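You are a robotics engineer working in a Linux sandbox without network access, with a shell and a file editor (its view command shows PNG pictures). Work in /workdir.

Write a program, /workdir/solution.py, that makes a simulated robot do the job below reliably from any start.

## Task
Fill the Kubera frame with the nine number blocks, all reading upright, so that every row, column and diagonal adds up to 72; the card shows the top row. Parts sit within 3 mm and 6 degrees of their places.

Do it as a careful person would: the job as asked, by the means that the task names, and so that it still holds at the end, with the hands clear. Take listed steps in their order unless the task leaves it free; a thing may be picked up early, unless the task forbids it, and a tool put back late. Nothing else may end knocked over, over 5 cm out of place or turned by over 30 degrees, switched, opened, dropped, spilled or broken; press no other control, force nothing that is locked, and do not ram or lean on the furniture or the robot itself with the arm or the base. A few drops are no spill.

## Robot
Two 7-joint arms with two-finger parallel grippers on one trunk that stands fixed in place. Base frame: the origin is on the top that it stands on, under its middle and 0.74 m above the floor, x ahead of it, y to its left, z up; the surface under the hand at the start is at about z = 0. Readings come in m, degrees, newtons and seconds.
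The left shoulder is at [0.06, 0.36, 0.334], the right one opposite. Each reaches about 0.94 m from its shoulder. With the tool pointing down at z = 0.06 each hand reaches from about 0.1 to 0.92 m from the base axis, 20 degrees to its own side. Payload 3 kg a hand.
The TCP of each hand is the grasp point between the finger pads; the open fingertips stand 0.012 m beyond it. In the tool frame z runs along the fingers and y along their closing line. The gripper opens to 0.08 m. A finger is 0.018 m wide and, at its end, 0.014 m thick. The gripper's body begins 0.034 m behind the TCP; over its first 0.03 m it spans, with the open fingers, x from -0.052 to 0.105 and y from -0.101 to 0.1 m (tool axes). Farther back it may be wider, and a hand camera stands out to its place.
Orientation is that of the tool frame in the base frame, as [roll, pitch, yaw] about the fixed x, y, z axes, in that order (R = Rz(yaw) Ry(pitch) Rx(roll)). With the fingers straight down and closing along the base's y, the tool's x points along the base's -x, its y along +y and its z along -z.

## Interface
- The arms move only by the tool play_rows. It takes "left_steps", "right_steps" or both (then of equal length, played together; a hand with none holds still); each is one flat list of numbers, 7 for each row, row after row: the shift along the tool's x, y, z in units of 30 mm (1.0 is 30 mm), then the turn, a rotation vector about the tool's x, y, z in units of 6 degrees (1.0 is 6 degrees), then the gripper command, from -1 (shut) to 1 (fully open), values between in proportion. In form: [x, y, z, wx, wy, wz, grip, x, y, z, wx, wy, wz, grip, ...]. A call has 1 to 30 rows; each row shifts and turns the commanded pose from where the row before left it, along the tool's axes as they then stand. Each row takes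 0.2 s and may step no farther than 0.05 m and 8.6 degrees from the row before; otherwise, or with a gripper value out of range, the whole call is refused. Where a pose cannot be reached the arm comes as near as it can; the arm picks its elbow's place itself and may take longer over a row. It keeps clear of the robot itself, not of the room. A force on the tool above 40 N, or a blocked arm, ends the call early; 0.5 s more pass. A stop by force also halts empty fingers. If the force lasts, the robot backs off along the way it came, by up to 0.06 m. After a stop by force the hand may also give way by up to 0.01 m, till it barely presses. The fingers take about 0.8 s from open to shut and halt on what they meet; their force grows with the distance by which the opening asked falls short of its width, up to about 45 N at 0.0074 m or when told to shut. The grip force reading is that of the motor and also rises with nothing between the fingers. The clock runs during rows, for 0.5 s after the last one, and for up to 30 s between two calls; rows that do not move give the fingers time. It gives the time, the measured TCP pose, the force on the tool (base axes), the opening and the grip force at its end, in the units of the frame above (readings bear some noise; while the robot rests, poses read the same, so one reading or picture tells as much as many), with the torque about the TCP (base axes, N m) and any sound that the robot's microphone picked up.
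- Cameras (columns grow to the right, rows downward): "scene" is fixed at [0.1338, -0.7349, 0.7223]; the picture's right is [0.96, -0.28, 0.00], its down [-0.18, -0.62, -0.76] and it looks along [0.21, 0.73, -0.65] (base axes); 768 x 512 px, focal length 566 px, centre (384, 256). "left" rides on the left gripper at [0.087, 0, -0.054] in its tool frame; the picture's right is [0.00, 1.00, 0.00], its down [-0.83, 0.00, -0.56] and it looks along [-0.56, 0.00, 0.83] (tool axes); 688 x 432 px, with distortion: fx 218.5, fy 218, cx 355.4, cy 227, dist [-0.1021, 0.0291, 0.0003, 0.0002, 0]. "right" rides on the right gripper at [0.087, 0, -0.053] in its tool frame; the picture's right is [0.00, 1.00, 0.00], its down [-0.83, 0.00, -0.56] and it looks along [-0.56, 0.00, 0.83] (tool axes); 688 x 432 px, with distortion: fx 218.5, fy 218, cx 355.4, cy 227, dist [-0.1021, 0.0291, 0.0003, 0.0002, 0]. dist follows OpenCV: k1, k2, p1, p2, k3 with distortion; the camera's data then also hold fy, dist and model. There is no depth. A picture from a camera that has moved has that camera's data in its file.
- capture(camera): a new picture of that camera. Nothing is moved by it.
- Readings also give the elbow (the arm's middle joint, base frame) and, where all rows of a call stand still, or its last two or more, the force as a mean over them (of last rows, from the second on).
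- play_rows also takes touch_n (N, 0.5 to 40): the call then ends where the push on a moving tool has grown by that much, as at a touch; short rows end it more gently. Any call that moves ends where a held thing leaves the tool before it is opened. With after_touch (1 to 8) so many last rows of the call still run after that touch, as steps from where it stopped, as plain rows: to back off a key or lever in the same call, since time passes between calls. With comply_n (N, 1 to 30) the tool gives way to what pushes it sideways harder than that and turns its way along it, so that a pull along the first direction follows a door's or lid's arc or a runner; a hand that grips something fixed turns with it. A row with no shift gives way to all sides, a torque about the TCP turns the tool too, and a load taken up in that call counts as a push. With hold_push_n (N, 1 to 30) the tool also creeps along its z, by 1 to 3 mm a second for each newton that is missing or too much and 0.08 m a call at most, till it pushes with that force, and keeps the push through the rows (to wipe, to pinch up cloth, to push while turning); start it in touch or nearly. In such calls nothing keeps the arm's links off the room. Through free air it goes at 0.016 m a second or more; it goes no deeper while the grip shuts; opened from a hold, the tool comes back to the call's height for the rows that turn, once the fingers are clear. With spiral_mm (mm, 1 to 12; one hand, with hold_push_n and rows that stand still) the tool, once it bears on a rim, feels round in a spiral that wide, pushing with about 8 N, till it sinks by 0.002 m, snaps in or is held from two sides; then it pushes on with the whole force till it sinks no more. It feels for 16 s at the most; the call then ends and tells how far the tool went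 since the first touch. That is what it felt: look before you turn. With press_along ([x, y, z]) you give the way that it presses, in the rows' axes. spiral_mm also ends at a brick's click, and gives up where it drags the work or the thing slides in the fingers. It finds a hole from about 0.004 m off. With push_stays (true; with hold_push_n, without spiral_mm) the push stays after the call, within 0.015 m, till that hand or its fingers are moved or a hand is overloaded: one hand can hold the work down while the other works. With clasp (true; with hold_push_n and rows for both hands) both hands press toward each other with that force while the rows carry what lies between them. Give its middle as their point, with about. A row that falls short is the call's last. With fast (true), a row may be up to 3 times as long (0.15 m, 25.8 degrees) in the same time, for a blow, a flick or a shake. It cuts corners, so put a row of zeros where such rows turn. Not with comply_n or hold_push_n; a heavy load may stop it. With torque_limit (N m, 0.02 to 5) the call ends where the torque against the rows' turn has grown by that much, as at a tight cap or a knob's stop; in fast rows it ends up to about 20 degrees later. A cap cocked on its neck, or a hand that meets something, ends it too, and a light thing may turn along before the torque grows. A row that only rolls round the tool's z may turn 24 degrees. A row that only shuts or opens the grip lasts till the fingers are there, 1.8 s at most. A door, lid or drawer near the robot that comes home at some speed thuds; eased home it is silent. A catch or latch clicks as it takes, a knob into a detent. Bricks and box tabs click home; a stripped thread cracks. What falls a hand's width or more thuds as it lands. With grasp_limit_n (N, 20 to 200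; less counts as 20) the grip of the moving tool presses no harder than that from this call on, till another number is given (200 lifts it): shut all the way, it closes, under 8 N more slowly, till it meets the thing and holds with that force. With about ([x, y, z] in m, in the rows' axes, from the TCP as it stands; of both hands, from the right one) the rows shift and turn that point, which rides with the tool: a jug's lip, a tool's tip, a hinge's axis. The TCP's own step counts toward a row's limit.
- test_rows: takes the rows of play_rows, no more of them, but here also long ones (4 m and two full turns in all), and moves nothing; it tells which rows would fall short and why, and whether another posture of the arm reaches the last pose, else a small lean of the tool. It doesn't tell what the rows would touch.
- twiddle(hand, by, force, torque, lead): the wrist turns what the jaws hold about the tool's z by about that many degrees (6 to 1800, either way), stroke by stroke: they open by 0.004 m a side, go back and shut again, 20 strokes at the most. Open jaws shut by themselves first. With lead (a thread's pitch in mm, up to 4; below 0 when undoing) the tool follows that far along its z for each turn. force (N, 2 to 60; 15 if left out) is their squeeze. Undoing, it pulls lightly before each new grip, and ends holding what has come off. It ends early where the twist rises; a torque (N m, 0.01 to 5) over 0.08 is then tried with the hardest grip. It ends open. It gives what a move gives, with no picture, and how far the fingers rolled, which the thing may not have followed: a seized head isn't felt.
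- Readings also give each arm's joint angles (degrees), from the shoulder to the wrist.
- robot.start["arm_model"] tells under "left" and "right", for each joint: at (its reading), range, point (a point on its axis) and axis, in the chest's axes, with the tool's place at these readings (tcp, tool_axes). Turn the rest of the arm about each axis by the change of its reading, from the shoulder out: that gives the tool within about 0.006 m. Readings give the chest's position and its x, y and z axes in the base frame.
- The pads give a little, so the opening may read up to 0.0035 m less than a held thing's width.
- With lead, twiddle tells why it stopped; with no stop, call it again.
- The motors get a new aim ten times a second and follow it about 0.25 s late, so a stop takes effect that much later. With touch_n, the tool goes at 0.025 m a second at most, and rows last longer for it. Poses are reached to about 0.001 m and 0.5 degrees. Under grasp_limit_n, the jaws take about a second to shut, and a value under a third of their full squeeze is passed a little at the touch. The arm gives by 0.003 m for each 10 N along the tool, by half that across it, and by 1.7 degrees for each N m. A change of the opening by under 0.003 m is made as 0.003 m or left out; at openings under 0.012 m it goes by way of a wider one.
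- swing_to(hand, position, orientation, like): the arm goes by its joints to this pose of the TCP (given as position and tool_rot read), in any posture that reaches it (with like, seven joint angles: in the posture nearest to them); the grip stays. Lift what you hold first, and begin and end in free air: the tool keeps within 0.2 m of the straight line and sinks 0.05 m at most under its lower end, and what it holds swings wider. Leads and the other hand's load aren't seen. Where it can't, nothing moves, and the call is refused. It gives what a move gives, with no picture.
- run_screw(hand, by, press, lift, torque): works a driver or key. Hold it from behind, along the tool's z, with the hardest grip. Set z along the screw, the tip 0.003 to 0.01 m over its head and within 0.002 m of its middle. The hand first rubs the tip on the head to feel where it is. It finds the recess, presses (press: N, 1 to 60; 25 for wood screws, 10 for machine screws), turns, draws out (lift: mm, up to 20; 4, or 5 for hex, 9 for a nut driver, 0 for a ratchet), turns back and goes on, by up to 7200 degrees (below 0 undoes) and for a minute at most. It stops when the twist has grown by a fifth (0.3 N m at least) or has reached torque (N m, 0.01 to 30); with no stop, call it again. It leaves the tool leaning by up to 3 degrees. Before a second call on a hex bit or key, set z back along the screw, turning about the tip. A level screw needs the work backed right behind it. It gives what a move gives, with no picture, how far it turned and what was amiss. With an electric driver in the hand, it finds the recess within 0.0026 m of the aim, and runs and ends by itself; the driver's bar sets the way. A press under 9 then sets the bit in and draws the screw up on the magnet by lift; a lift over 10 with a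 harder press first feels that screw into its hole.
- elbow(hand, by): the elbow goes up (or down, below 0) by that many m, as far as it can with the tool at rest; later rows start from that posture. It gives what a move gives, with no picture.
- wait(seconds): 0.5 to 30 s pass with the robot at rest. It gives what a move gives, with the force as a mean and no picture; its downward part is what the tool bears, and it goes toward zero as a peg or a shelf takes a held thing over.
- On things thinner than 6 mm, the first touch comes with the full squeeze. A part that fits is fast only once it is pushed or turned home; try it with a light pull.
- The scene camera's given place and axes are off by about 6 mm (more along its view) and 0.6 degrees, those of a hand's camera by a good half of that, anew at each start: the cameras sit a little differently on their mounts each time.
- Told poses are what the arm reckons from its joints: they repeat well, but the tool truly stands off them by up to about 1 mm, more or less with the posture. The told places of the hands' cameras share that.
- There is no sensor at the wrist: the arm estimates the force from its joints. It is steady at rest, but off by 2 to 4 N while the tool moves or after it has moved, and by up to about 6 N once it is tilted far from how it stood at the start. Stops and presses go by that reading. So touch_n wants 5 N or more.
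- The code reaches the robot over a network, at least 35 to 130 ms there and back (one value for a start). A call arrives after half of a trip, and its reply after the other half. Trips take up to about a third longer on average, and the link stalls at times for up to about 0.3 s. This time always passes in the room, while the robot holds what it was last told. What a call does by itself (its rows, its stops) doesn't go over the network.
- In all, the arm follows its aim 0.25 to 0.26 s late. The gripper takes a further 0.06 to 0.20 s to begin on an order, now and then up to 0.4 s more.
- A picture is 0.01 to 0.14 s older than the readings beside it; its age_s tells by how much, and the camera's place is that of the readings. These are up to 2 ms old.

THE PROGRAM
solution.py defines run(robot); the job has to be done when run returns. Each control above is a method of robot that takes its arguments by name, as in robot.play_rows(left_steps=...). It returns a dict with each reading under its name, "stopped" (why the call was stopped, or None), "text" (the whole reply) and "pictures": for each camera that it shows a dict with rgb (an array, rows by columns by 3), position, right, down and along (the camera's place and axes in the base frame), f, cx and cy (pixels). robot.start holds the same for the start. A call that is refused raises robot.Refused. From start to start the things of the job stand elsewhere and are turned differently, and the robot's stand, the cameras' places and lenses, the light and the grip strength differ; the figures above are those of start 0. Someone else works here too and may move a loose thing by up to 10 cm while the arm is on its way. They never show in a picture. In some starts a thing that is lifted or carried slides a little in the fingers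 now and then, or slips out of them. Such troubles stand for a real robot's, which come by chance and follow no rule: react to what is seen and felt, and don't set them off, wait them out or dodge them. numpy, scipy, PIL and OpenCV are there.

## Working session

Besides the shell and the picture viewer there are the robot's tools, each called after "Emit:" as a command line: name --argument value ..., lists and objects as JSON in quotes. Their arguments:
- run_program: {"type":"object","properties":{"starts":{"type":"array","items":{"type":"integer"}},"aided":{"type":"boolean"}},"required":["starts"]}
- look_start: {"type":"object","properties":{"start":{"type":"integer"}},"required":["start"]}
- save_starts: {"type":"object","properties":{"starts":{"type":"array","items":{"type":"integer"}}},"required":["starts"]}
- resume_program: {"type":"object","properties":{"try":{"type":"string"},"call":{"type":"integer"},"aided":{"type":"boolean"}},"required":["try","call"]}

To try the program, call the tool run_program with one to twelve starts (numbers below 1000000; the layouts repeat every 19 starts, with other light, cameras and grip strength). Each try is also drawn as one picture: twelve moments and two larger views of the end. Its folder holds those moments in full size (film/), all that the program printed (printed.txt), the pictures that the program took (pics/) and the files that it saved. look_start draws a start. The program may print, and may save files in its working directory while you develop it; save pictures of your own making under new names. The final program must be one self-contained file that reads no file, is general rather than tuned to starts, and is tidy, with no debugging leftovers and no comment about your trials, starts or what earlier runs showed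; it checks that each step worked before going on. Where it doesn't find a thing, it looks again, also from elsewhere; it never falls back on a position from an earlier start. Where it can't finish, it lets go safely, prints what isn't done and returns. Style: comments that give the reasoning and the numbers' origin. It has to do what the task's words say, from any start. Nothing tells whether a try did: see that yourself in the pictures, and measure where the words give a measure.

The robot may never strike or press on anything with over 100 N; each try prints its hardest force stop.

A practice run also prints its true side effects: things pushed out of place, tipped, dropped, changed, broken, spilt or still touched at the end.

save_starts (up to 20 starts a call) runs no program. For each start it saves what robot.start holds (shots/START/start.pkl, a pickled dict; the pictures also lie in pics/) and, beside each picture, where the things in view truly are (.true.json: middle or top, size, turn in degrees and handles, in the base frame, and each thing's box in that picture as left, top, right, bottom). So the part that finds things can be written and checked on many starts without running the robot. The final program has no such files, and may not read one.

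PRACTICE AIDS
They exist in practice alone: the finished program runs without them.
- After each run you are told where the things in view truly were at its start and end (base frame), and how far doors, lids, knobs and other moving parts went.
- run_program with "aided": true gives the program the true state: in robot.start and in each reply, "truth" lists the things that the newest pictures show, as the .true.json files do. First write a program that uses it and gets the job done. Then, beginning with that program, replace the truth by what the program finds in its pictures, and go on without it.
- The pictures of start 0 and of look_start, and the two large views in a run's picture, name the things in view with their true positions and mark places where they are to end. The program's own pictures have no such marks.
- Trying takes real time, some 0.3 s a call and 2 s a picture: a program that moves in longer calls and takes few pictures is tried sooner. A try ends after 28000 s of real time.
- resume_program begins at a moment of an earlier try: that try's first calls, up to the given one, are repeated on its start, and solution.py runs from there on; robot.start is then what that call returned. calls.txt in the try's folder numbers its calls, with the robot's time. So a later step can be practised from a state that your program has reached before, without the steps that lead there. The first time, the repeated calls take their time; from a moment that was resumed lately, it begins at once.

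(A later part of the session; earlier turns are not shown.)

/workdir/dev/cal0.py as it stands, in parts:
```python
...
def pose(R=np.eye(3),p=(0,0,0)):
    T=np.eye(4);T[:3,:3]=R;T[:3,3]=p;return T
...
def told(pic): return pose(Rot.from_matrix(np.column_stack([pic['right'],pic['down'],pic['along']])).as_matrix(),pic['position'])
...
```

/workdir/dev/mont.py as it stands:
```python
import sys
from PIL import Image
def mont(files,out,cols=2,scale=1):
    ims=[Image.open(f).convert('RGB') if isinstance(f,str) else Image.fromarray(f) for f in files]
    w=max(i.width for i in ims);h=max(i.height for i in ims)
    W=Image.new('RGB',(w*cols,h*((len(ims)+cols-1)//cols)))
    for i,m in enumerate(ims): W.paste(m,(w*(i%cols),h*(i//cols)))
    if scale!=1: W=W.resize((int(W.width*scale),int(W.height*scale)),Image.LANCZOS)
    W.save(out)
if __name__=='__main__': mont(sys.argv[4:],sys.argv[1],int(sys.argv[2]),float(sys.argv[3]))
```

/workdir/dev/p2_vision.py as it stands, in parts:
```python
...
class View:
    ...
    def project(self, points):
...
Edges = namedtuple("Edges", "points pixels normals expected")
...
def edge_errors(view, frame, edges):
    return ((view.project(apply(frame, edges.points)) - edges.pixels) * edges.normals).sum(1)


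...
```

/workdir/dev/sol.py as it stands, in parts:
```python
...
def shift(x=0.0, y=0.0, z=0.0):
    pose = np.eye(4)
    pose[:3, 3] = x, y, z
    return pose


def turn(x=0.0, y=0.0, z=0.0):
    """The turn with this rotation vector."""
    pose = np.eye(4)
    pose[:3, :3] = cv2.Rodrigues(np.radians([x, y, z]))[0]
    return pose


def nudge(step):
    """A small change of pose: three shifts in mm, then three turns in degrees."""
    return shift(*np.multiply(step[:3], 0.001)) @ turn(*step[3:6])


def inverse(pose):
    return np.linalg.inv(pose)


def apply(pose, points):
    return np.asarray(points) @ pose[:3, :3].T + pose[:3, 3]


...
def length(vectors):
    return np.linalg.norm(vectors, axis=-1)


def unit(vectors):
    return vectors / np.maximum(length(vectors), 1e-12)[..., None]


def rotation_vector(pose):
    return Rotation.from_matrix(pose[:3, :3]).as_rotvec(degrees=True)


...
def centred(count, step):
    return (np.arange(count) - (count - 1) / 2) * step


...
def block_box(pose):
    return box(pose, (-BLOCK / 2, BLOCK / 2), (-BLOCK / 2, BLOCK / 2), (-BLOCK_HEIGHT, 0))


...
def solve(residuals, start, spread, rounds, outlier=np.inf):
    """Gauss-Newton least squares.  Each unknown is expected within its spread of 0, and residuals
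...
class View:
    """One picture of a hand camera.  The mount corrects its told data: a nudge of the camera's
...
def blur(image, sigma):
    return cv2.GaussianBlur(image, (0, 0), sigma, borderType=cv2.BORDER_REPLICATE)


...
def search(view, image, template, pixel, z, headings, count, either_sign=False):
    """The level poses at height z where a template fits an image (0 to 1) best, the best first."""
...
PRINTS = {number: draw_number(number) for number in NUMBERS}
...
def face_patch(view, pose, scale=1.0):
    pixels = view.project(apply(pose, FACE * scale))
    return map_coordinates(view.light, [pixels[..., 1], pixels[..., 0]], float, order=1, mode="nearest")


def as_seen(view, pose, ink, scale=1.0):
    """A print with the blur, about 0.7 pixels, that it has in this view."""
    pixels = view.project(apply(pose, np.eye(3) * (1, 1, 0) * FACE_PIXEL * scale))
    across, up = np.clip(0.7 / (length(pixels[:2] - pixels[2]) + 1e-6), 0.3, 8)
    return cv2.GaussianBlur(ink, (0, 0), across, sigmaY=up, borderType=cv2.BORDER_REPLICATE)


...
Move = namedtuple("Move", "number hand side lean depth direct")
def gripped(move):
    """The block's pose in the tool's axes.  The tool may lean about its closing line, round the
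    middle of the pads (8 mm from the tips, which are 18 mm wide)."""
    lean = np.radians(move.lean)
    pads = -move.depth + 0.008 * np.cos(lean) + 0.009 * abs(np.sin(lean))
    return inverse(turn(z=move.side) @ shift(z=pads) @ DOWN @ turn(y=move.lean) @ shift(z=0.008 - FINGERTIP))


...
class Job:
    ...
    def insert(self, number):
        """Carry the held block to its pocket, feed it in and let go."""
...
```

```bash
cd /workdir; cat > dev/runlib.py <<'E'
import pickle, glob, json, re, sys, os
import numpy as np, cv2
sys.path.insert(0,'/workdir/dev')
def records(run):
    out=[]
    with open(run+'/rec.pkl','rb') as f:
        while True:
            try: out.append(pickle.load(f))
            except Exception: break
    return out
def picmap(run,recs=None):
    recs=recs or records(run)
    caps=[r[1] for r in recs if r[0]=='call' and r[2]=='capture']
    files=sorted([p for p in glob.glob(run+'/pics/*.png') if not os.path.basename(p).startswith('000_')],key=lambda p:int(os.path.basename(p).split('_')[0]))
    assert len(files)>=len(caps),(len(files),len(caps))
    return dict(zip(caps,files[-len(caps):] if len(files)>len(caps) else files))
def picture(path):
    j=json.load(open(path[:-4]+'.json')); j['rgb']=cv2.imread(path)[:,:,::-1].copy(); return j
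E
python3 - <<'E'
import sys; sys.path.insert(0,'dev')
from runlib import *
from mont import mont
m=picmap('runs/007_start0'); print(len(m)); print(open(m[31][:-4]+'.json').read())
fs=[m[k] for k in (31,34,102,105,107,221,237,282)]
m=picmap('runs/007_start13'); print([k for k in m if 165<k<205])
ims=[cv2.imread(f)[120:400,215:495] for f in fs]+[cv2.imread(m[k])[120:400,215:495] for k in m if 168<k<200]
for i,im in enumerate(ims): cv2.imwrite(f'/tmp/c{i:02d}.png',im)
mont([f'/tmp/c{i:02d}.png' for i in range(len(ims))],'/tmp/m.png',5,1.4)
E
```

```text
70
{"position": [0.4357, -0.281, 0.0891], "right": [-0.6697, -0.7426, 0.0037], "down": [-0.6124, 0.5551, 0.5629], "along": [-0.4201, 0.3747, -0.8265], "f": 218.5, "cx": 355.4, "cy": 227.0, "fy": 218.0, "dist": [-0.1021, 0.0291, 0.0003, 0.0002, 0], "model": "radial", "age_s": 0.034}
[167, 171, 174, 177, 187, 190, 193]
```

View /tmp/m.png

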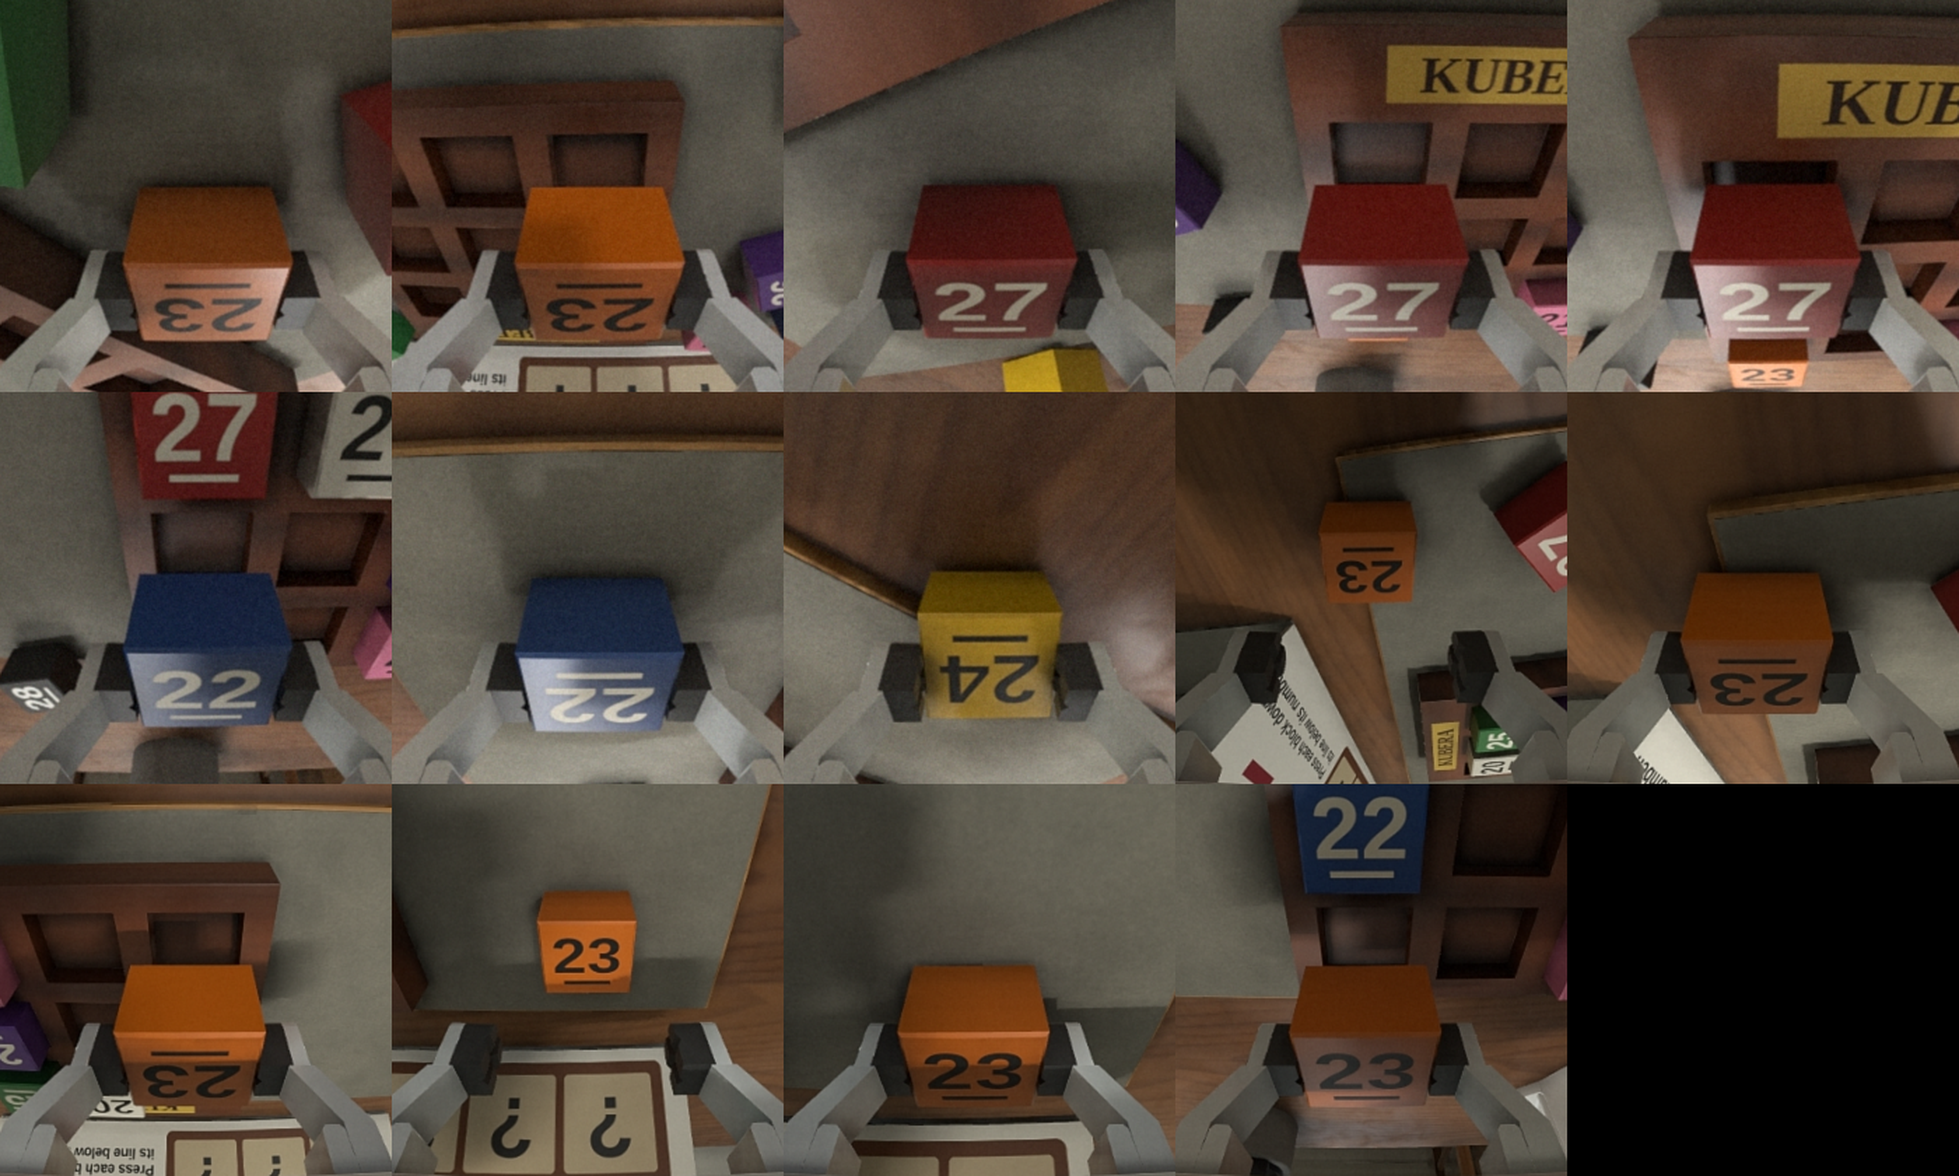

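```bash
cd /workdir; cat >> dev/runlib.py <<'E'
def tool_of(reply,hand):
    from scipy.spatial.transform import Rotation
    T=np.eye(4); T[:3,3]=reply[hand+'_position']; T[:3,:3]=Rotation.from_euler('xyz',reply[hand+'_tool_rot'],degrees=True).as_matrix(); return T
E
python3 - <<'E'
import sys; sys.path.insert(0,'dev')
from runlib import *
from sol import *
np.set_printoptions(precision=2,suppress=True,linewidth=150)
for run in ('runs/007_start0','runs/007_start13'):
    recs=records(run); m=picmap(run,recs); last=None; out=[]
    for r in recs:
        if r[0]!='call': continue
        if r[2]=='play_rows': last=r[4]
        if r[2]=='capture' and last and r[3]['camera']=='left':
            T=tool_of(last,'left'); v=View(picture(m[r[1]]),np.zeros(7),T,0.04); C=inverse(T)@v.told
            out.append(np.r_[C[:3,3]*1e3,rotation_vector(C)])
    out=np.array(out); print(out.mean(0),out.std(0)); print((out-out.mean(0))[5:20])
    print([ (k,v) for r in recs if r[0]=='call' and r[2]=='capture' for k,v in r[4].items() if k!='truth'][:3])
    print([r[4]['truth'] for r in recs if r[0]=='call' and r[1]==34][0][:3])
E
```

```text
[ 86.37   0.02 -53.93 -26.79 -26.79  87.06] [0.56 0.47 0.17 0.06 0.05 0.04]
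[[ 0.53  0.17  0.22 -0.09  0.05  0.1 ]
 [ 0.64  0.76  0.17  0.2  -0.08  0.08]
 [ 1.06 -0.19  0.03 -0.06 -0.03 -0.  ]
 [ 0.88 -0.22  0.23 -0.06 -0.02 -0.04]
 [-0.42 -0.3   0.01  0.02  0.    0.03]
 [-0.35 -0.1  -0.12 -0.01 -0.    0.03]
 [-0.69 -0.18  0.27  0.02 -0.01 -0.01]
 [-0.64 -0.4   0.23  0.04  0.1   0.04]
 [-0.45 -0.6   0.18 -0.02  0.   -0.01]
 [-0.39  0.19 -0.27  0.03  0.04  0.03]
 [-0.32 -0.32 -0.5  -0.05  0.03  0.06]
 [-0.72 -0.45 -0.22 -0.    0.03 -0.  ]
 [-0.49 -0.44  0.13  0.06 -0.06  0.03]
 [-0.39  0.04  0.18  0.09 -0.03  0.05]
 [-0.39 -0.35  0.08 -0.01  0.03  0.06]]
[('stopped', None), ('text', 'taken'), ('taken', '')]
[{'name': 'kubera frame', 'centre': [0.335, -0.085, 0.021], 'size': [0.184, 0.208, 0.024], 'yaw': -90.0, 'tilt': 0, 'foot_top_z': [0.009, 0.033]}, {'name': 'red number block', 'centre': [0.359, -0.294, 0.024], 'size': [0.041, 0.041, 0.03], 'yaw': -24.0, 'tilt': 0, 'foot_top_z': [0.009, 0.039]}, {'name': 'white number block', 'centre': [0.429, 0.206, 0.02], 'size': [0.041, 0.041, 0.03], 'yaw': 47.0, 'tilt': 11, 'foot_top_z': [0.0, 0.041]}]
[ 86.66   0.36 -53.91 -26.83 -26.83  87.  ] [0.73 0.51 0.2  0.1  0.1  0.06]
[[ 0.21 -1.24  0.31  0.08  0.18  0.02]
 [ 0.74 -0.2   0.22  0.03 -0.01 -0.02]
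 [ 1.04 -0.05  0.47 -0.06  0.19  0.  ]
 [ 0.73 -0.19  0.33 -0.01  0.02 -0.1 ]
 [ 0.52  0.49  0.12 -0.07 -0.07  0.03]
 [ 0.63  0.31 -0.17 -0.1   0.06 -0.01]
 [ 0.29  0.43  0.56 -0.11 -0.11 -0.01]
 [-0.76 -0.12 -0.49  0.21 -0.09  0.01]
 [-0.02  0.67  0.07 -0.11 -0.06 -0.03]
 [ 0.18  0.7   0.02 -0.04 -0.05 -0.05]
 [ 0.15  0.76 -0.13 -0.03 -0.15 -0.05]
 [-0.32  0.21  0.15 -0.09 -0.02 -0.03]
 [-0.05  0.49 -0.19 -0.05 -0.15 -0.05]
 [ 0.74 -0.45 -0.03 -0.12  0.16  0.02]
 [ 0.75 -0.35 -0.13 -0.08  0.18  0.04]]
[('stopped', None), ('text', 'taken'), ('taken', '')]
[{'name': 'kubera frame', 'centre': [0.335, -0.185, 0.021], 'size': [0.184, 0.208, 0.024], 'yaw': -90.0, 'tilt': 0, 'foot_top_z': [0.009, 0.033]}, {'name': 'red number block', 'centre': [0.363, -0.411, 0.024], 'size': [0.041, 0.041, 0.03], 'yaw': -54.0, 'tilt': 0, 'foot_top_z': [0.009, 0.039]}, {'name': 'white number block', 'centre': [0.269, -0.002, 0.024], 'size': [0.041, 0.041, 0.03], 'yaw': 178.0, 'tilt': 0, 'foot_top_z': [0.009, 0.039]}]
```

```bash
cd /workdir; cat dev/base.py; python3 - <<'E'
import sys; sys.path.insert(0,'dev')
from runlib import *
from sol import *
np.set_printoptions(precision=2,suppress=True,linewidth=150)
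for run in ('runs/007_start0','runs/007_start13'):
    recs=records(run); m=picmap(run,recs); last=None; A=[];b=[];ns=[]
    for r in recs:
        if r[0]!='call': continue
        if r[2]=='play_rows': last=r[4]
        if r[2]=='capture' and last and r[3]['camera']=='left':
            T=tool_of(last,'left'); p=np.array(picture(m[r[1]])['position'])
            A.append(np.c_[T[:3,:3],np.eye(3)]); b.append((p-T[:3,3])*1e3); ns.append(r[1])
    A=np.vstack(A); b=np.concatenate(b); x=np.linalg.lstsq(A,b,rcond=None)[0]; res=(b-A@x).reshape(-1,3)
    print(x,res.std(0))
    if run[-1]=='0': print(np.c_[ns,res][:30])
E
```

```text
import numpy as np, pickle, time
from scipy.spatial.transform import Rotation as Rot
DOWN=np.diag([-1.,1,-1])
def Rz(d): return Rot.from_euler('z',d,degrees=True).as_matrix()
def Ry(d): return Rot.from_euler('y',d,degrees=True).as_matrix()
def tool(psi,tilt=0): return Rz(psi)@DOWN@Ry(tilt)
class B:
    def __init__(s,robot):
        s.r=robot; s.last=robot.start; s.grip={'left':1.,'right':1.}; s.log=[]; s.cmd={h:s.pose(h) for h in s.grip}
    def pose(s,h):
        return np.array(s.last[h+'_position']),Rot.from_euler('xyz',s.last[h+'_tool_rot'],degrees=True).as_matrix()
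    def rows(s,h,p,R,step=0.04,turn=8,frm=None):
        p0,R0=frm or s.cmd[h]; p=np.array(p,float)
        w=Rot.from_matrix(R0.T@R).as_rotvec()
        n=max(1,int(np.ceil(max(np.linalg.norm(p-p0)/step,np.degrees(np.linalg.norm(w))/turn))))
        out=[]
        for i in range(n):
            Ri=R0@Rot.from_rotvec(w*i/n).as_matrix()
            out.append([*(Ri.T@(p-p0)/n/0.03),*(np.degrees(w)/n/6),s.grip[h]])
        return out
    def play(s,h,rows,**k):
        for i in range(0,len(rows),30):
            s.last=s.r.play_rows(**{h+'_steps':[float(v) for r in rows[i:i+30] for v in r]},**k)
            if s.last['stopped']: print('STOP',s.last['stopped']); break
        return s.last
    def go(s,h,p,R,step=0.04,**k):
        t=time.time()
        s.play(h,s.rows(h,p,R,step),**k); q,Q=s.pose(h); s.cmd[h]=(q,Q) if s.last['stopped'] else (np.array(p,float),R)
        print('go',h,np.round(p,4),'err',np.round((q-p)*1e3,1),np.round(np.degrees(Rot.from_matrix(Q@R.T).as_rotvec()),2),'F',s.last[h+'_wrist_force'],'t',s.last['t'],'real %.1f'%(time.time()-t),s.last[h+'_joint angles'])
        return s.last
    def setgrip(s,h,w,**k):
        s.grip[h]=w/0.04-1; r=s.play(h,[[0]*6+[s.grip[h]]],**k); print('grip',w,r[h+'_opening'],r[h+'_finger_force'],r[h+'_wrist_force']); return r
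    def cap(s,h):
        t=time.time()
        r=s.r.capture(camera=h); d={k:v for k,v in r.items() if k!='pictures'}; d['pic']=dict(r['pictures'][h]); d['cam']=h; d['tool']=s.pose(h); d['cmd']=s.cmd[h]; s.log.append(d); return r
    def save(s): pickle.dump(s.log,open('log.pkl','wb'))
[ 86.62  -0.01 -53.93   0.68  -0.28  -0.02] [0.17 0.19 0.15]
[[  6.     0.38  -0.15   0.13]
 [  8.     0.25   0.39  -0.02]
 [ 11.    -0.26   0.07   0.1 ]
 [ 14.    -0.31   0.24  -0.34]
 [ 17.    -0.04   0.15   0.13]
 [ 20.    -0.45  -0.03  -0.07]
 [ 23.     0.12  -0.1    0.02]
 [ 27.     0.02  -0.14  -0.01]
 [ 31.    -0.09   0.01  -0.21]
 [ 34.    -0.02  -0.02  -0.  ]
 [ 36.    -0.08   0.21   0.14]
 [ 40.     0.26   0.13  -0.26]
 [ 44.     0.22  -0.09  -0.21]
 [ 54.     0.02  -0.29  -0.16]
 [ 58.    -0.01   0.22   0.29]
 [ 66.     0.07   0.07   0.23]
 [ 69.     0.18  -0.33   0.24]
 [ 73.    -0.04  -0.28  -0.11]
 [ 76.    -0.04   0.35  -0.17]
 [ 78.    -0.04  -0.05  -0.07]
 [ 82.    -0.04   0.    -0.07]
 [ 95.    -0.34  -0.18   0.08]
 [ 99.    -0.15  -0.23   0.04]
 [102.     0.06  -0.09  -0.06]
 [105.    -0.07   0.12   0.24]
 [107.    -0.05  -0.09   0.19]
 [117.     0.29   0.07   0.09]
 [120.     0.1    0.02   0.19]
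 [123.     0.03  -0.14  -0.06]
 [125.    -0.06  -0.29  -0.06]]
[ 86.63   0.04 -53.72   0.91  -0.02   0.24] [0.17 0.16 0.18]
```

```bash
cd /workdir; cat > /tmp/z.py <<'E'
import sys; sys.path.insert(0,'dev')
from runlib import *
from mont import mont
m=picmap('runs/007_start0')
ims=[cv2.imread(m[k])[235:385,285:440] for k in (36,78,194,265,170,288)]
for i,im in enumerate(ims): cv2.imwrite(f'/tmp/c{i:02d}.png',cv2.resize(im,None,fx=4,fy=4,interpolation=cv2.INTER_CUBIC))
mont([f'/tmp/c{i:02d}.png' for i in range(len(ims))],'/tmp/m.png',3,1)
E
python3 /tmp/z.py
```

```text
(no output)
```

View /tmp/m.png

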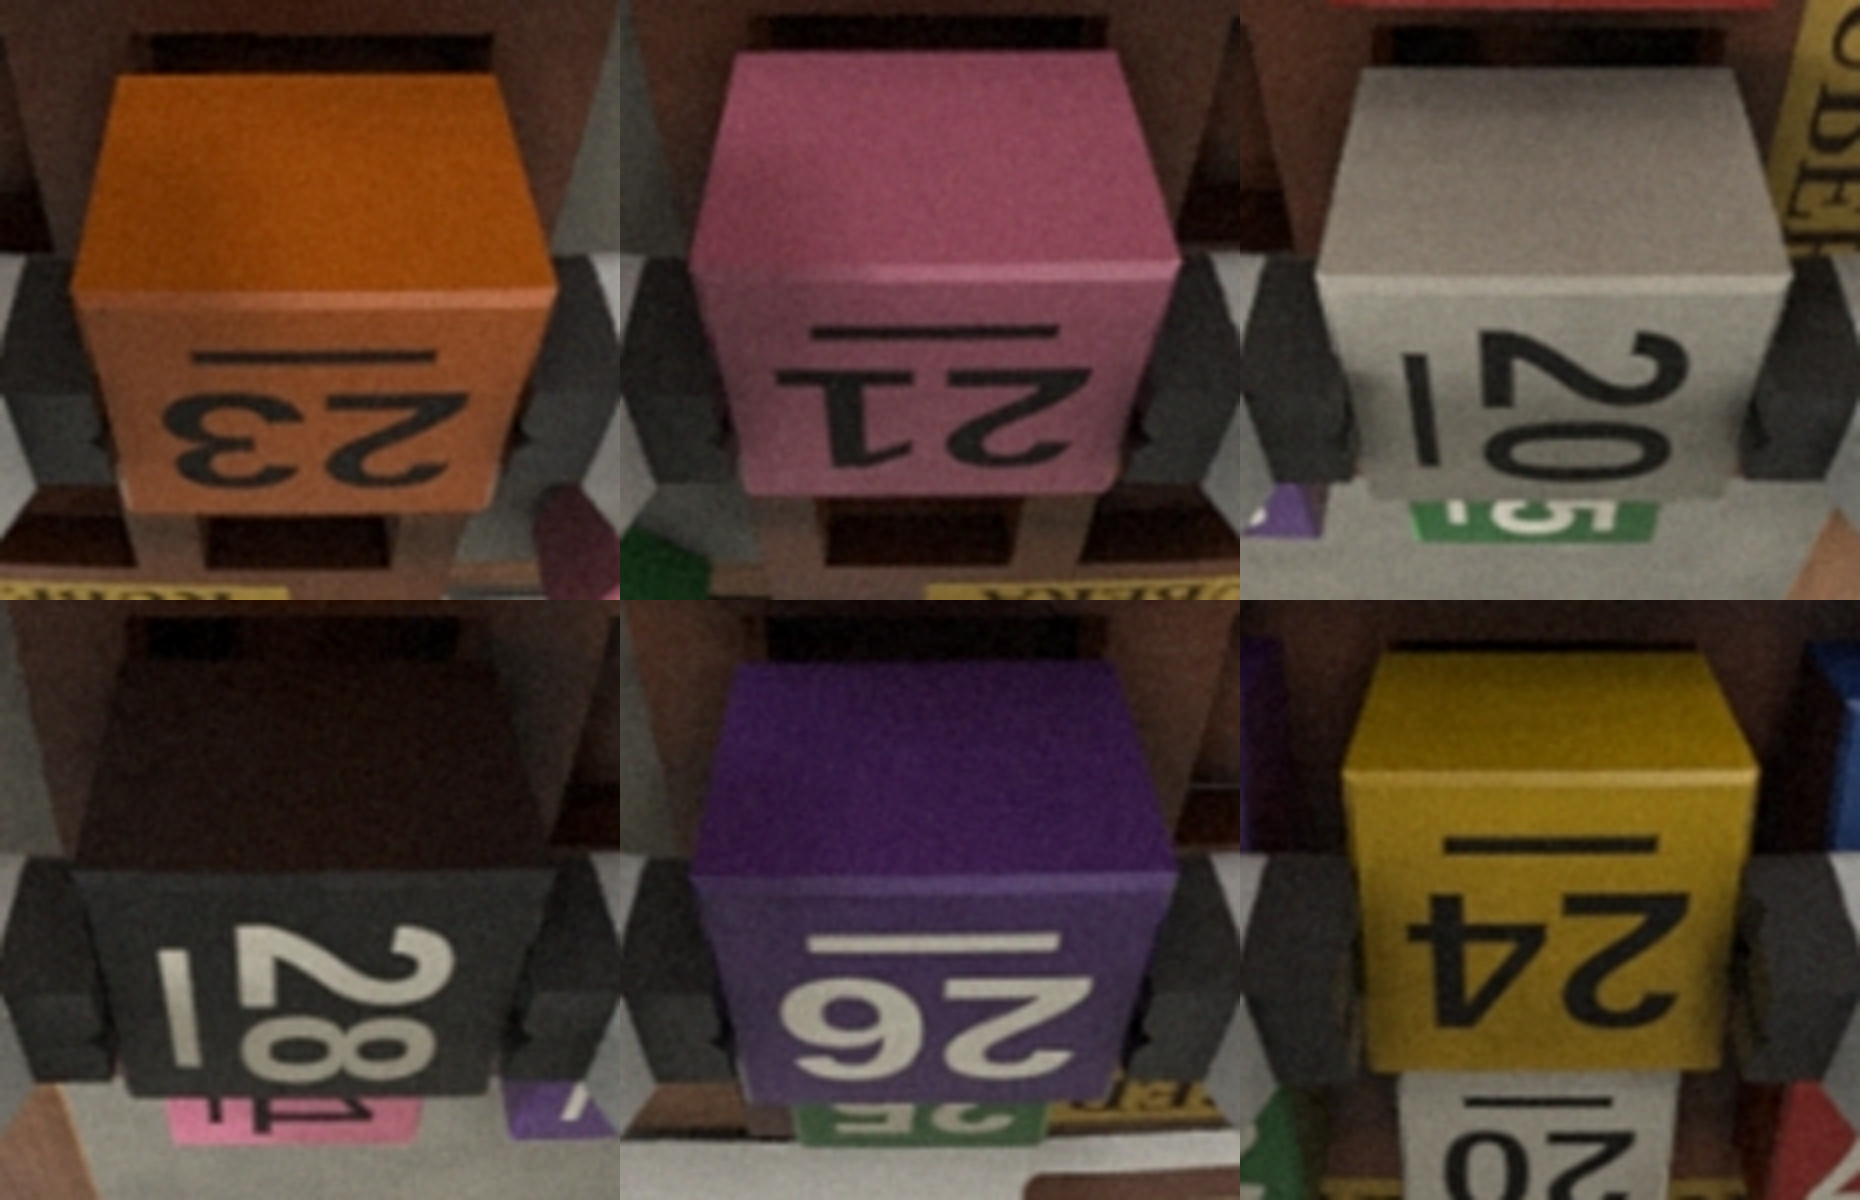

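```bash
cd /workdir; cat > dev/heldset.py <<'E'
import sys; sys.path.insert(0,'/workdir/dev')
from runlib import *
import sol as S
def heldset(run):
    """list of grips: (number, nominal held, [(call, picture, mount, tool, opening)])"""
    recs=records(run); m=picmap(run,recs); txt=open(run+'/dbg.txt').read().split('\n')
    mounts={}; move=None; moveat={}
    for l in txt:
        if l.startswith('  mount'): mounts[l.split()[1]]=np.array(re.search(r'\[(.*?)\]',l).group(1).split(),float)
        if l.startswith('MOVE M'): move=dict(re.findall(r"(\w+)='?([\w.-]+)",l))
        q=re.match(r'  #(\d+) pic',l)
        if q: moveat[int(q.group(1))]=move
    grips=[]; last=None; cur=None
    for r in recs:
        if r[0]!='call': continue
        if r[2]=='play_rows': last=r[4]
        if r[2]=='capture' and last:
            h=r[3]['camera']; op=last[h+'_opening']
            if .037<op<.0425 and moveat.get(r[1]):
                mv=moveat[r[1]]
                if cur is None or cur[0] is not mv: cur=(mv,[]); grips.append(cur)
                cur[1].append((r[1],m[r[1]],mounts[h],tool_of(last,h),op))
    return grips
E
cat > dev/t5.py <<'E'
from heldset import *
from sol import *
np.set_printoptions(precision=2,suppress=True,linewidth=170)
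def relief(patch,sigma,lo,norm):
    d=blur(patch,sigma)-blur(patch,sigma*1.5+lo)
    if norm: d=d/np.sqrt(blur(d*d,norm)+0.3*np.mean(d*d)+1e-12)
    return unit(d.ravel()-d.mean())
def fit2(view,pose,ink,blurs,lo,norm,spread=(10,10,10,15,15,15),scale=1.0):
    x=np.zeros(6)
    for sigma in blurs:
        def seen(step): return relief(face_patch(view,pose@nudge(step),scale),sigma,lo,norm)
        wanted=relief(as_seen(view,pose@nudge(x),ink,scale).astype(float),sigma,lo,norm)
        wanted*=np.sign(seen(x)@wanted)
        x=solve(lambda step:(seen(step)-wanted)*60/(1+sigma),x,spread,6)
    return pose@nudge(x),seen(x)@wanted
if __name__=='__main__':
  G=[g for run in sys.argv[1:] for g in heldset(run)]
  for lo,norm in ((2,0),(2,8),(1,8),(4,8)):
    dev=[];sc=[];means=[]
    for mv,pics in G:
        move=Move(int(mv['number']),mv['hand'],int(mv['side']),int(mv['lean']),float(mv['depth']),True); H0=gripped(move); out=[]
        for n,p,mount,T,op in pics:
            v=View(picture(p),mount,T,op); T=v.told@inverse(shift(.08662,0,-.0539)@turn(-26.79,-26.79,87.06))
            P,s=fit2(v,T@H0,PRINTS[move.number],(4,2,.5),lo,norm); H=inverse(T)@P
            foot=apply(H,(0,0,-.03))-apply(H0,(0,0,-.03))
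            out.append(np.r_[foot*1e3,rotation_vector(H@inverse(H0))]); sc.append(s)
        out=np.array(out); dev+=list(out-out.mean(0)); means.append(np.r_[move.number,move.side,out.mean(0)])
    dev=np.array(dev); print(lo,norm,'std',dev.std(0),'max',np.abs(dev).max(0),'scores',np.sort(sc)[[0,1,2,5,len(sc)//2]])
    if (lo,norm)==(2,8): print(np.array(means))
E
OMP_NUM_THREADS=1 python3 dev/t5.py runs/007_start0 runs/007_start13
```

```text
2 0 std [0.23 0.03 0.11 0.05 0.09 0.08] max [1.19 0.1  0.59 0.19 0.46 0.39] scores [0.78 0.79 0.8  0.94 0.97]
2 8 std [0.17 0.02 0.08 0.04 0.08 0.04] max [0.81 0.06 0.4  0.1  0.33 0.09] scores [0.91 0.92 0.92 0.95 0.97]
[[ 23.    90.     0.2    0.17  -1.76  -0.33   0.13  -0.2 ]
 [ 21.    90.     2.34   0.05  -0.64  -0.01   0.06  -0.08]
 [ 27.   270.     1.62  -0.    -1.54  -0.07   0.17  -0.27]
 [ 27.    90.     0.22  -0.01  -1.36  -0.03   0.03   0.15]
 [ 25.     0.     0.58  -0.18  -1.02   0.58   0.49   0.26]
 [ 26.    90.     1.13   0.05  -1.11  -0.03  -0.17  -0.28]
 [ 20.     0.     0.1    0.22  -0.31  -0.06  -0.34   0.03]
 [ 22.   270.     1.83  -0.15  -0.34   0.24   0.33  -0.34]
 [ 22.    90.    -0.05   0.12  -1.24  -0.24  -0.33  -0.19]
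 [ 28.     0.     1.15  -0.04  -0.55   0.31  -0.1    0.46]
 [ 24.    90.    -0.6   -0.09  -0.65   0.19  -0.33   0.19]
 [ 21.     0.     1.08  -0.05  -1.03   0.21   0.41   0.35]
 [ 25.     0.    -0.58  -0.07  -0.34   0.23   0.24   0.51]
 [ 26.    90.    -0.99   0.11  -0.29  -0.4    0.46  -0.2 ]
 [ 22.    90.     1.28  -0.07   0.15  -0.04   0.32  -0.11]
 [ 20.     0.    -0.52   0.11  -1.21  -0.07   0.27   0.11]
 [ 23.    90.    -0.09   0.58  -1.32  -0.43   0.36  -0.48]
 [ 23.   270.     1.21   0.23  -1.93   0.22   0.33  -0.14]
 [ 23.    90.     0.77   0.    -0.35  -0.16   0.19   0.03]
 [ 28.     0.    -0.17  -0.06  -1.33   0.17   0.88   0.25]
 [ 27.   180.     1.46   0.11  -1.33   0.1    0.26  -0.03]]
1 8 std [0.16 0.02 0.08 0.04 0.07 0.04] max [0.71 0.06 0.34 0.1  0.27 0.11] scores [0.89 0.9  0.9  0.92 0.95]
4 8 std [0.21 0.03 0.1  0.05 0.09 0.04] max [0.92 0.08 0.46 0.13 0.38 0.13] scores [0.91 0.93 0.94 0.97 0.98]
```

```bash
cd /workdir; cat > dev/t6.py <<'E'
from t5 import *
BEVEL=0.0008
def outline(view,pose,bevel=None):
    bevel=BEVEL if bevel is None else bevel
    middle,half=block_box(pose); eye=apply(inverse(middle),view.eye)
    pts=[];tan=[];kind=[]
    for along in range(3):
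        i,j=[k for k in range(3) if k!=along]
        for si,sj in itertools.product((-1,1),repeat=2):
            if (si*eye[i]>half[i])!=(sj*eye[j]>half[j]):
                p=np.zeros(3); p[i]=si*half[i]; p[j]=sj*half[j]
                # chamfer visible?
                vis=si*(eye[i]-p[i])+sj*(eye[j]-p[j])+bevel>0
                front,back=((i,si),(j,sj)) if si*eye[i]>half[i] else ((j,sj),(i,si))
                k,s=front if vis else back
                p[k]-=s*bevel
                for t in centred(int(2*half[along]/0.002)-2,0.002):
                    q=p.copy(); q[along]=t; pts.append(q-(0,0,half[2])); tan.append(np.eye(3)[along]); kind.append(along*4+(si+1)+(sj+1)//2)
    return np.array(pts),np.array(tan),np.array(kind)
def edges_of(view,pose,points,tang,reach,img,gain=1):
    pixels=view.project(apply(pose,points))
    tangents=unit(view.project(apply(pose,points+1e-4*tang))-pixels); normals=tangents[:,::-1]*(1,-1)
    offsets=np.arange(-reach-1,reach+1.1,0.25)
    lines=pixels[:,None]+offsets[:,None]*normals[:,None]
    colours=np.mean([cv2.remap(img,(lines+step*tangents[:,None]).astype(np.float32),None,cv2.INTER_CUBIC,borderMode=cv2.BORDER_REPLICATE) for step in range(-2,3)],0)
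    slopes=4*gaussian_filter1d(colours,2.5,axis=1,order=1,mode='nearest'); strength=length(slopes)*gain
    before,here,after=strength[:,:-2],strength[:,1:-1],strength[:,2:]
    merit=((here>before)&(here>=after)&(here>3))*np.sqrt(here)
    best=np.arange(len(points)),(merit*np.exp(-0.5*(offsets[1:-1]/reach)**2)).argmax(1)
    between=(before-after)[best]/np.minimum((before-2*here+after)[best],-1e-9)/8
    found=pixels+(offsets[1:-1][best[1]]+between)[:,None]*normals; keep=merit[best]>0
    return Edges(points[keep],found[keep],normals[keep],len(points)),here[best][keep],keep
if __name__=='__main__':
  G=[g for run in sys.argv[1:] for g in heldset(run)]
  data=[]
  for mv,pics in G:
        move=Move(int(mv['number']),mv['hand'],int(mv['side']),int(mv['lean']),float(mv['depth']),True); H0=gripped(move); out=[]
        for n,p,mount,T,op in pics:
            v=View(picture(p),mount,T,op); T=v.told@inverse(shift(.08662,0,-.0539)@turn(-26.79,-26.79,87.06))
            P,s=fit2(v,T@H0,PRINTS[move.number],(4,2,.5),1.5,8); out.append((v,T,P))
        data.append((move,H0,out))
  for bevel,gam in ((0,1),(0.0005,1),(0.0008,1),(0.0008,2.2),(0.0012,1)):
    dev=[];means=[];res=[]
    for move,H0,pics in data:
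        out=[]
        for v,T,P in pics:
            x=np.zeros(6); pts,tan,kind=outline(v,P,bevel); img=v.rgb if gam==1 else (v.rgb/255)**gam*600
            for reach in (3,1.5):
                e,st,keep=edges_of(v,P@nudge(x),pts,tan,reach,img); w=1/np.hypot(0.15,2/st)
                x=solve(lambda s:edge_errors(v,P@nudge(s),e)*w,x,(2,2,2,1,1,1),6,1.5)
            res.append(np.median(np.abs(edge_errors(v,P@nudge(x),e))))
            H=inverse(T)@P@nudge(x); Hp=inverse(T)@P
            foot=apply(H,(0,0,-.03))-apply(H0,(0,0,-.03)); d=apply(H,(0,0,-.03))-apply(Hp,(0,0,-.03))
            out.append(np.r_[foot*1e3,rotation_vector(H@inverse(H0)),d*1e3])
        out=np.array(out); dev+=list(out-out.mean(0)); means.append(np.r_[move.number,move.side,out.mean(0),(pics[0][1]@H)[2,3]*1e3])
    dev=np.array(dev); print(bevel,gam,'res %.3f'%np.mean(res),'std',dev.std(0)[:6],'max',np.abs(dev).max(0)[:6],'vs print',np.mean(means,0)[8:],np.std(means,0)[8:])
    if (bevel,gam)==(0.0008,1): print(np.array(means))
E
OMP_NUM_THREADS=1 python3 dev/t6.py runs/007_start0 runs/007_start13
```

```text
0 1 res 0.295 std [0.49 0.2  0.45 0.38 1.42 0.46] max [1.43 0.56 1.34 0.91 4.37 1.35] vs print [ 0.27 -0.06  0.16 39.24] [0.72 0.17 0.55 1.7 ]
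0.0005 1 res 0.332 std [0.48 0.23 0.31 0.31 0.95 0.43] max [1.53 0.76 0.95 0.7  2.19 1.13] vs print [-0.19 -0.05  0.43 38.97] [0.5  0.17 0.33 1.29]
0.0008 1 res 0.349 std [0.43 0.22 0.26 0.33 0.74 0.35] max [1.65 0.71 0.99 1.5  2.55 0.91] vs print [ 0.07 -0.06  0.22 39.21] [0.48 0.17 0.3  1.2 ]
[[ 23.    90.     0.03  -0.15  -1.45   0.11  -0.09   0.    -0.18  -0.32   0.32  39.7 ]
 [ 21.    90.     2.45  -0.01  -0.44  -0.19  -0.    -0.17   0.05  -0.06   0.24  39.49]
 [ 27.   270.     1.3   -0.02  -1.26  -0.36   0.83  -0.91  -0.4   -0.02   0.32  39.7 ]
 [ 27.    90.    -0.06  -0.23  -1.03   0.55  -0.41   0.41  -0.28  -0.21   0.33  40.38]
 [ 25.     0.     0.51  -0.2   -0.8    0.38   1.38  -0.33  -0.05  -0.01   0.21  39.74]
 [ 26.    90.     0.96  -0.08  -0.6   -0.08  -0.42  -0.7   -0.18  -0.13   0.51  39.38]
 [ 20.     0.     0.77   0.02  -0.52   0.41   1.56   0.59   0.6   -0.19  -0.18  36.  ]
 [ 22.   270.     1.75  -0.15  -0.18   0.07   1.03  -0.98  -0.11   0.     0.17  39.76]
 [ 22.    90.    -0.22   0.08  -0.8   -0.16  -0.22  -0.06  -0.19  -0.04   0.45  39.71]
 [ 28.     0.     0.83   0.15  -0.01   0.13  -0.38  -0.01  -0.32   0.19   0.55  39.63]
 [ 24.    90.     0.03  -0.41  -0.5    0.52  -0.52   0.57   0.55  -0.32   0.18  35.72]
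 [ 21.     0.     1.78  -0.1   -1.17   0.21   1.97   0.27   0.68  -0.05  -0.13  40.01]
 [ 25.     0.    -0.13  -0.01  -0.49   0.25   1.15   0.18   0.44   0.06  -0.15  40.07]
 [ 26.    90.    -1.02   0.07   0.11  -0.4    0.08  -0.46  -0.01  -0.04   0.39  39.66]
 [ 22.    90.     1.55  -0.43   0.19   0.43   0.41   0.05   0.27  -0.36   0.05  38.98]
 [ 20.     0.    -0.4    0.16  -1.18   0.15   1.63   0.21   0.06   0.06   0.06  40.31]
 [ 23.    90.     0.01   0.7   -1.    -0.08   1.26  -0.21   0.13   0.11   0.3   39.19]
 [ 23.   270.     0.33   0.46  -1.16   0.23  -0.99  -1.02  -0.96   0.22   0.81  39.49]
 [ 23.    90.     1.09  -0.31  -0.09   0.15   0.73  -0.09   0.24  -0.3    0.3   39.53]
 [ 28.     0.     1.23   0.02  -1.9   -0.16   3.04  -0.7    1.41   0.09  -0.57  37.93]
 [ 27.   180.     1.2    0.26  -0.81  -0.16   0.8   -0.12  -0.31   0.15   0.54  38.99]]
0.0008 2.2 res 0.371 std [0.62 0.22 0.37 0.31 1.04 0.42] max [2.74 0.86 1.49 0.67 2.39 1.08] vs print [-0.28 -0.07  0.4  39.  ] [0.39 0.16 0.2  1.4 ]
0.0012 1 res 0.349 std [0.4  0.19 0.24 0.26 0.69 0.28] max [1.2  0.6  0.61 0.8  2.05 0.83] vs print [ 0.46 -0.04 -0.09 39.52] [0.47 0.21 0.25 1.25]
```

```bash
cd /workdir; cat truth.py | head -20; ls shots | tr '\n' ' '; python3 - <<'E'
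import json,glob,numpy as np
for s in range(19):
    T={}
    for f in glob.glob(f'shots/{s}/pics/*.true.json')+glob.glob(f'shots/{s}/*.true.json'):
        j=json.load(open(f)); j=j if isinstance(j,list) else j.get('things',j)
        for t in j: T[t['name']]=t
    o=[]
    for n,t in T.items():
        if 'number block' in n:
            c=np.array(t['centre']); d=min(np.hypot(c[0]-.06,abs(c[1])-.36),np.hypot(c[0]+.0,c[1]))
            if d<.23: o.append(f"{n.split()[0]} {c[0]:.3f},{c[1]:.3f},{c[2]:.3f} d{d:.3f} yaw{t['yaw']:.0f} T{t['tilt']}")
    print(s,sum('number block' in n for n in T),'; '.join(o))
E
grep -A3 -B12 'MOVE None' runs/007_start13/dbg.txt | cut -c1-200 | head -20
```

```text
import json,pickle
def truth(s):
    T={}
    for c in ['scene','right','left']:
        for t in json.load(open(f'shots/{s}/pics/000_{c}.true.json'))['things']:
            T[t['name']]=t
    return T
if __name__=='__main__':
  for s in [19,38,37,56,1019,20,21]:
    T=truth(s); d=pickle.load(open(f'shots/{s}/start.pkl','rb'))
    print(s,'L',d['left_position'],'R',d['right_position'],d['right_tool_rot'],d['chest position'], d['arm_model']['right']['point'][0])
    print('   ',' | '.join(f"{n.split()[0][:6]} {t['centre'][0]:.3f} {t['centre'][1]:.3f} {t['centre'][2]:.3f} y{t.get('yaw',999):.0f}"+(f" T{t['tilt']}" if t.get('tilt') else '') for n,t in T.items()))
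    print('   ',{tuple(t['size']) for t in T.values()}) if s<3 else None
0 1 10 1019 11 12 13 14 15 16 17 18 19 2 20 21 3 37 38 4 5 56 6 7 8 9 0 9 black 0.206,0.083,0.024 d0.222 yaw13 T0
1 8 yellow 0.213,-0.389,0.024 d0.156 yaw-53 T0
2 9 white 0.215,0.033,0.024 d0.218 yaw81 T0; yellow 0.196,-0.475,0.021 d0.178 yaw42 T13
3 9 red 0.285,-0.407,0.024 d0.230 yaw-6 T0; white 0.136,-0.119,0.020 d0.181 yaw11 T17; yellow 0.213,-0.471,0.020 d0.189 yaw13 T15; black 0.224,0.016,0.024 d0.225 yaw91 T0
4 9 yellow 0.222,-0.256,0.024 d0.193 yaw-98 T0
5 9 
6 9 white 0.191,0.014,0.021 d0.192 yaw-10 T16; yellow 0.196,-0.271,0.022 d0.163 yaw-95 T21
7 9 white 0.203,0.104,0.024 d0.228 yaw176 T0
8 9 white 0.152,0.114,0.022 d0.190 yaw169 T20; yellow 0.250,-0.307,0.024 d0.197 yaw-76 T0; black 0.140,0.047,0.020 d0.148 yaw-171 T16
9 9 yellow 0.191,-0.281,0.023 d0.153 yaw48 T18
10 9 white 0.188,0.099,0.020 d0.212 yaw-166 T19; yellow 0.286,-0.376,0.020 d0.227 yaw42 T12
11 9 white 0.200,0.103,0.024 d0.225 yaw73 T0; yellow 0.228,-0.379,0.020 d0.169 yaw173 T17
12 9 white 0.165,0.118,0.024 d0.203 yaw-72 T0; yellow 0.185,-0.285,0.024 d0.146 yaw69 T0; orange 0.272,-0.297,0.024 d0.221 yaw96 T0
13 9 yellow 0.188,-0.399,0.020 d0.134 yaw168 T18; black 0.198,0.072,0.022 d0.211 yaw-138 T18
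14 9 white 0.168,0.063,0.024 d0.179 yaw-72 T0; yellow 0.212,-0.328,0.024 d0.155 yaw68 T0; orange 0.282,-0.346,0.024 d0.222 yaw-64 T0
15 9 white 0.152,0.145,0.024 d0.210 yaw-83 T0; yellow 0.162,-0.144,0.024 d0.217 yaw0 T0; black 0.160,0.211,0.024 d0.179 yaw160 T0
16 8 black 0.211,0.247,0.024 d0.189 yaw81 T0
17 9 red 0.285,-0.407,0.024 d0.230 yaw-6 T0; white 0.136,0.009,0.019 d0.136 yaw89 T15; orange 0.281,-0.344,0.024 d0.222 yaw-169 T0
18 9 yellow 0.209,-0.376,0.020 d0.150 yaw133 T11
    #268  r t 450.600 [0.3795, -0.1268, 0.0958] 0.048 [0.0, -0.2, 0.3] [120, 27, -73, 152, 55, 32, -93]
    #269  r t 452.000 [0.3795, -0.1268, 0.0956] 0.000 [0.2, -0.3, 0.5] [120, 27, -73, 152, 55, 32, -93]
    #270  r t 454.400 [0.3785, -0.1281, 0.0657] 0.000 [1.0, -0.1, 0.1] [110, 29, -62, 151, 62, 29, -98]
    #271  r t 455.800 [0.3786, -0.1283, 0.0631] 0.000 [-1.0, -0.4, 3.5] [109, 30, -61, 151, 63, 29, -98]
  press -0.040 [-1.00 -0.40 3.50]
    #272  r t 457.000 [0.3787, -0.1285, 0.1086] 0.000 [-0.9, -0.8, -0.8] [125, 26, -79, 153, 52, 33, -90]
  #273 pic
  seated 27 27 0.993 [0.81 0.10 0.33] [0.47 -0.24 -0.31]
    #274  r t 458.900 [0.3789, -0.1285, 0.1084] 0.080 [-0.9, -1.0, -0.6] [124, 26, -79, 153, 52, 33, -90]
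    #275  r t 463.200 [0.4184, -0.4398, 0.6611] 0.080 [0.0, -0.3, -0.5] [108, 33, -146, 92, 19, 115, -34]
  #276 test left hand would fall short: row 11, 12, 13, 14, 15, 16, 17 (row 11: the arm would meet the other arm; short by 0.074 m and 14.0 degrees; another posture of the arm reaches the last pose)
  #277 test left hand would fall short: row 11, 12, 13, 14, 15, 16 (row 11: the arm would meet the other arm; short by 0.079 m and 15.0 degrees; another posture of the arm reaches the last pose)
MOVE None
    #278  l t 464.300 [0.4192, 0.4387, 0.6608] 0.080 [-0.5, 0.7, 0.3] [24, -27, -23, 93, -11, 112, 0]
```

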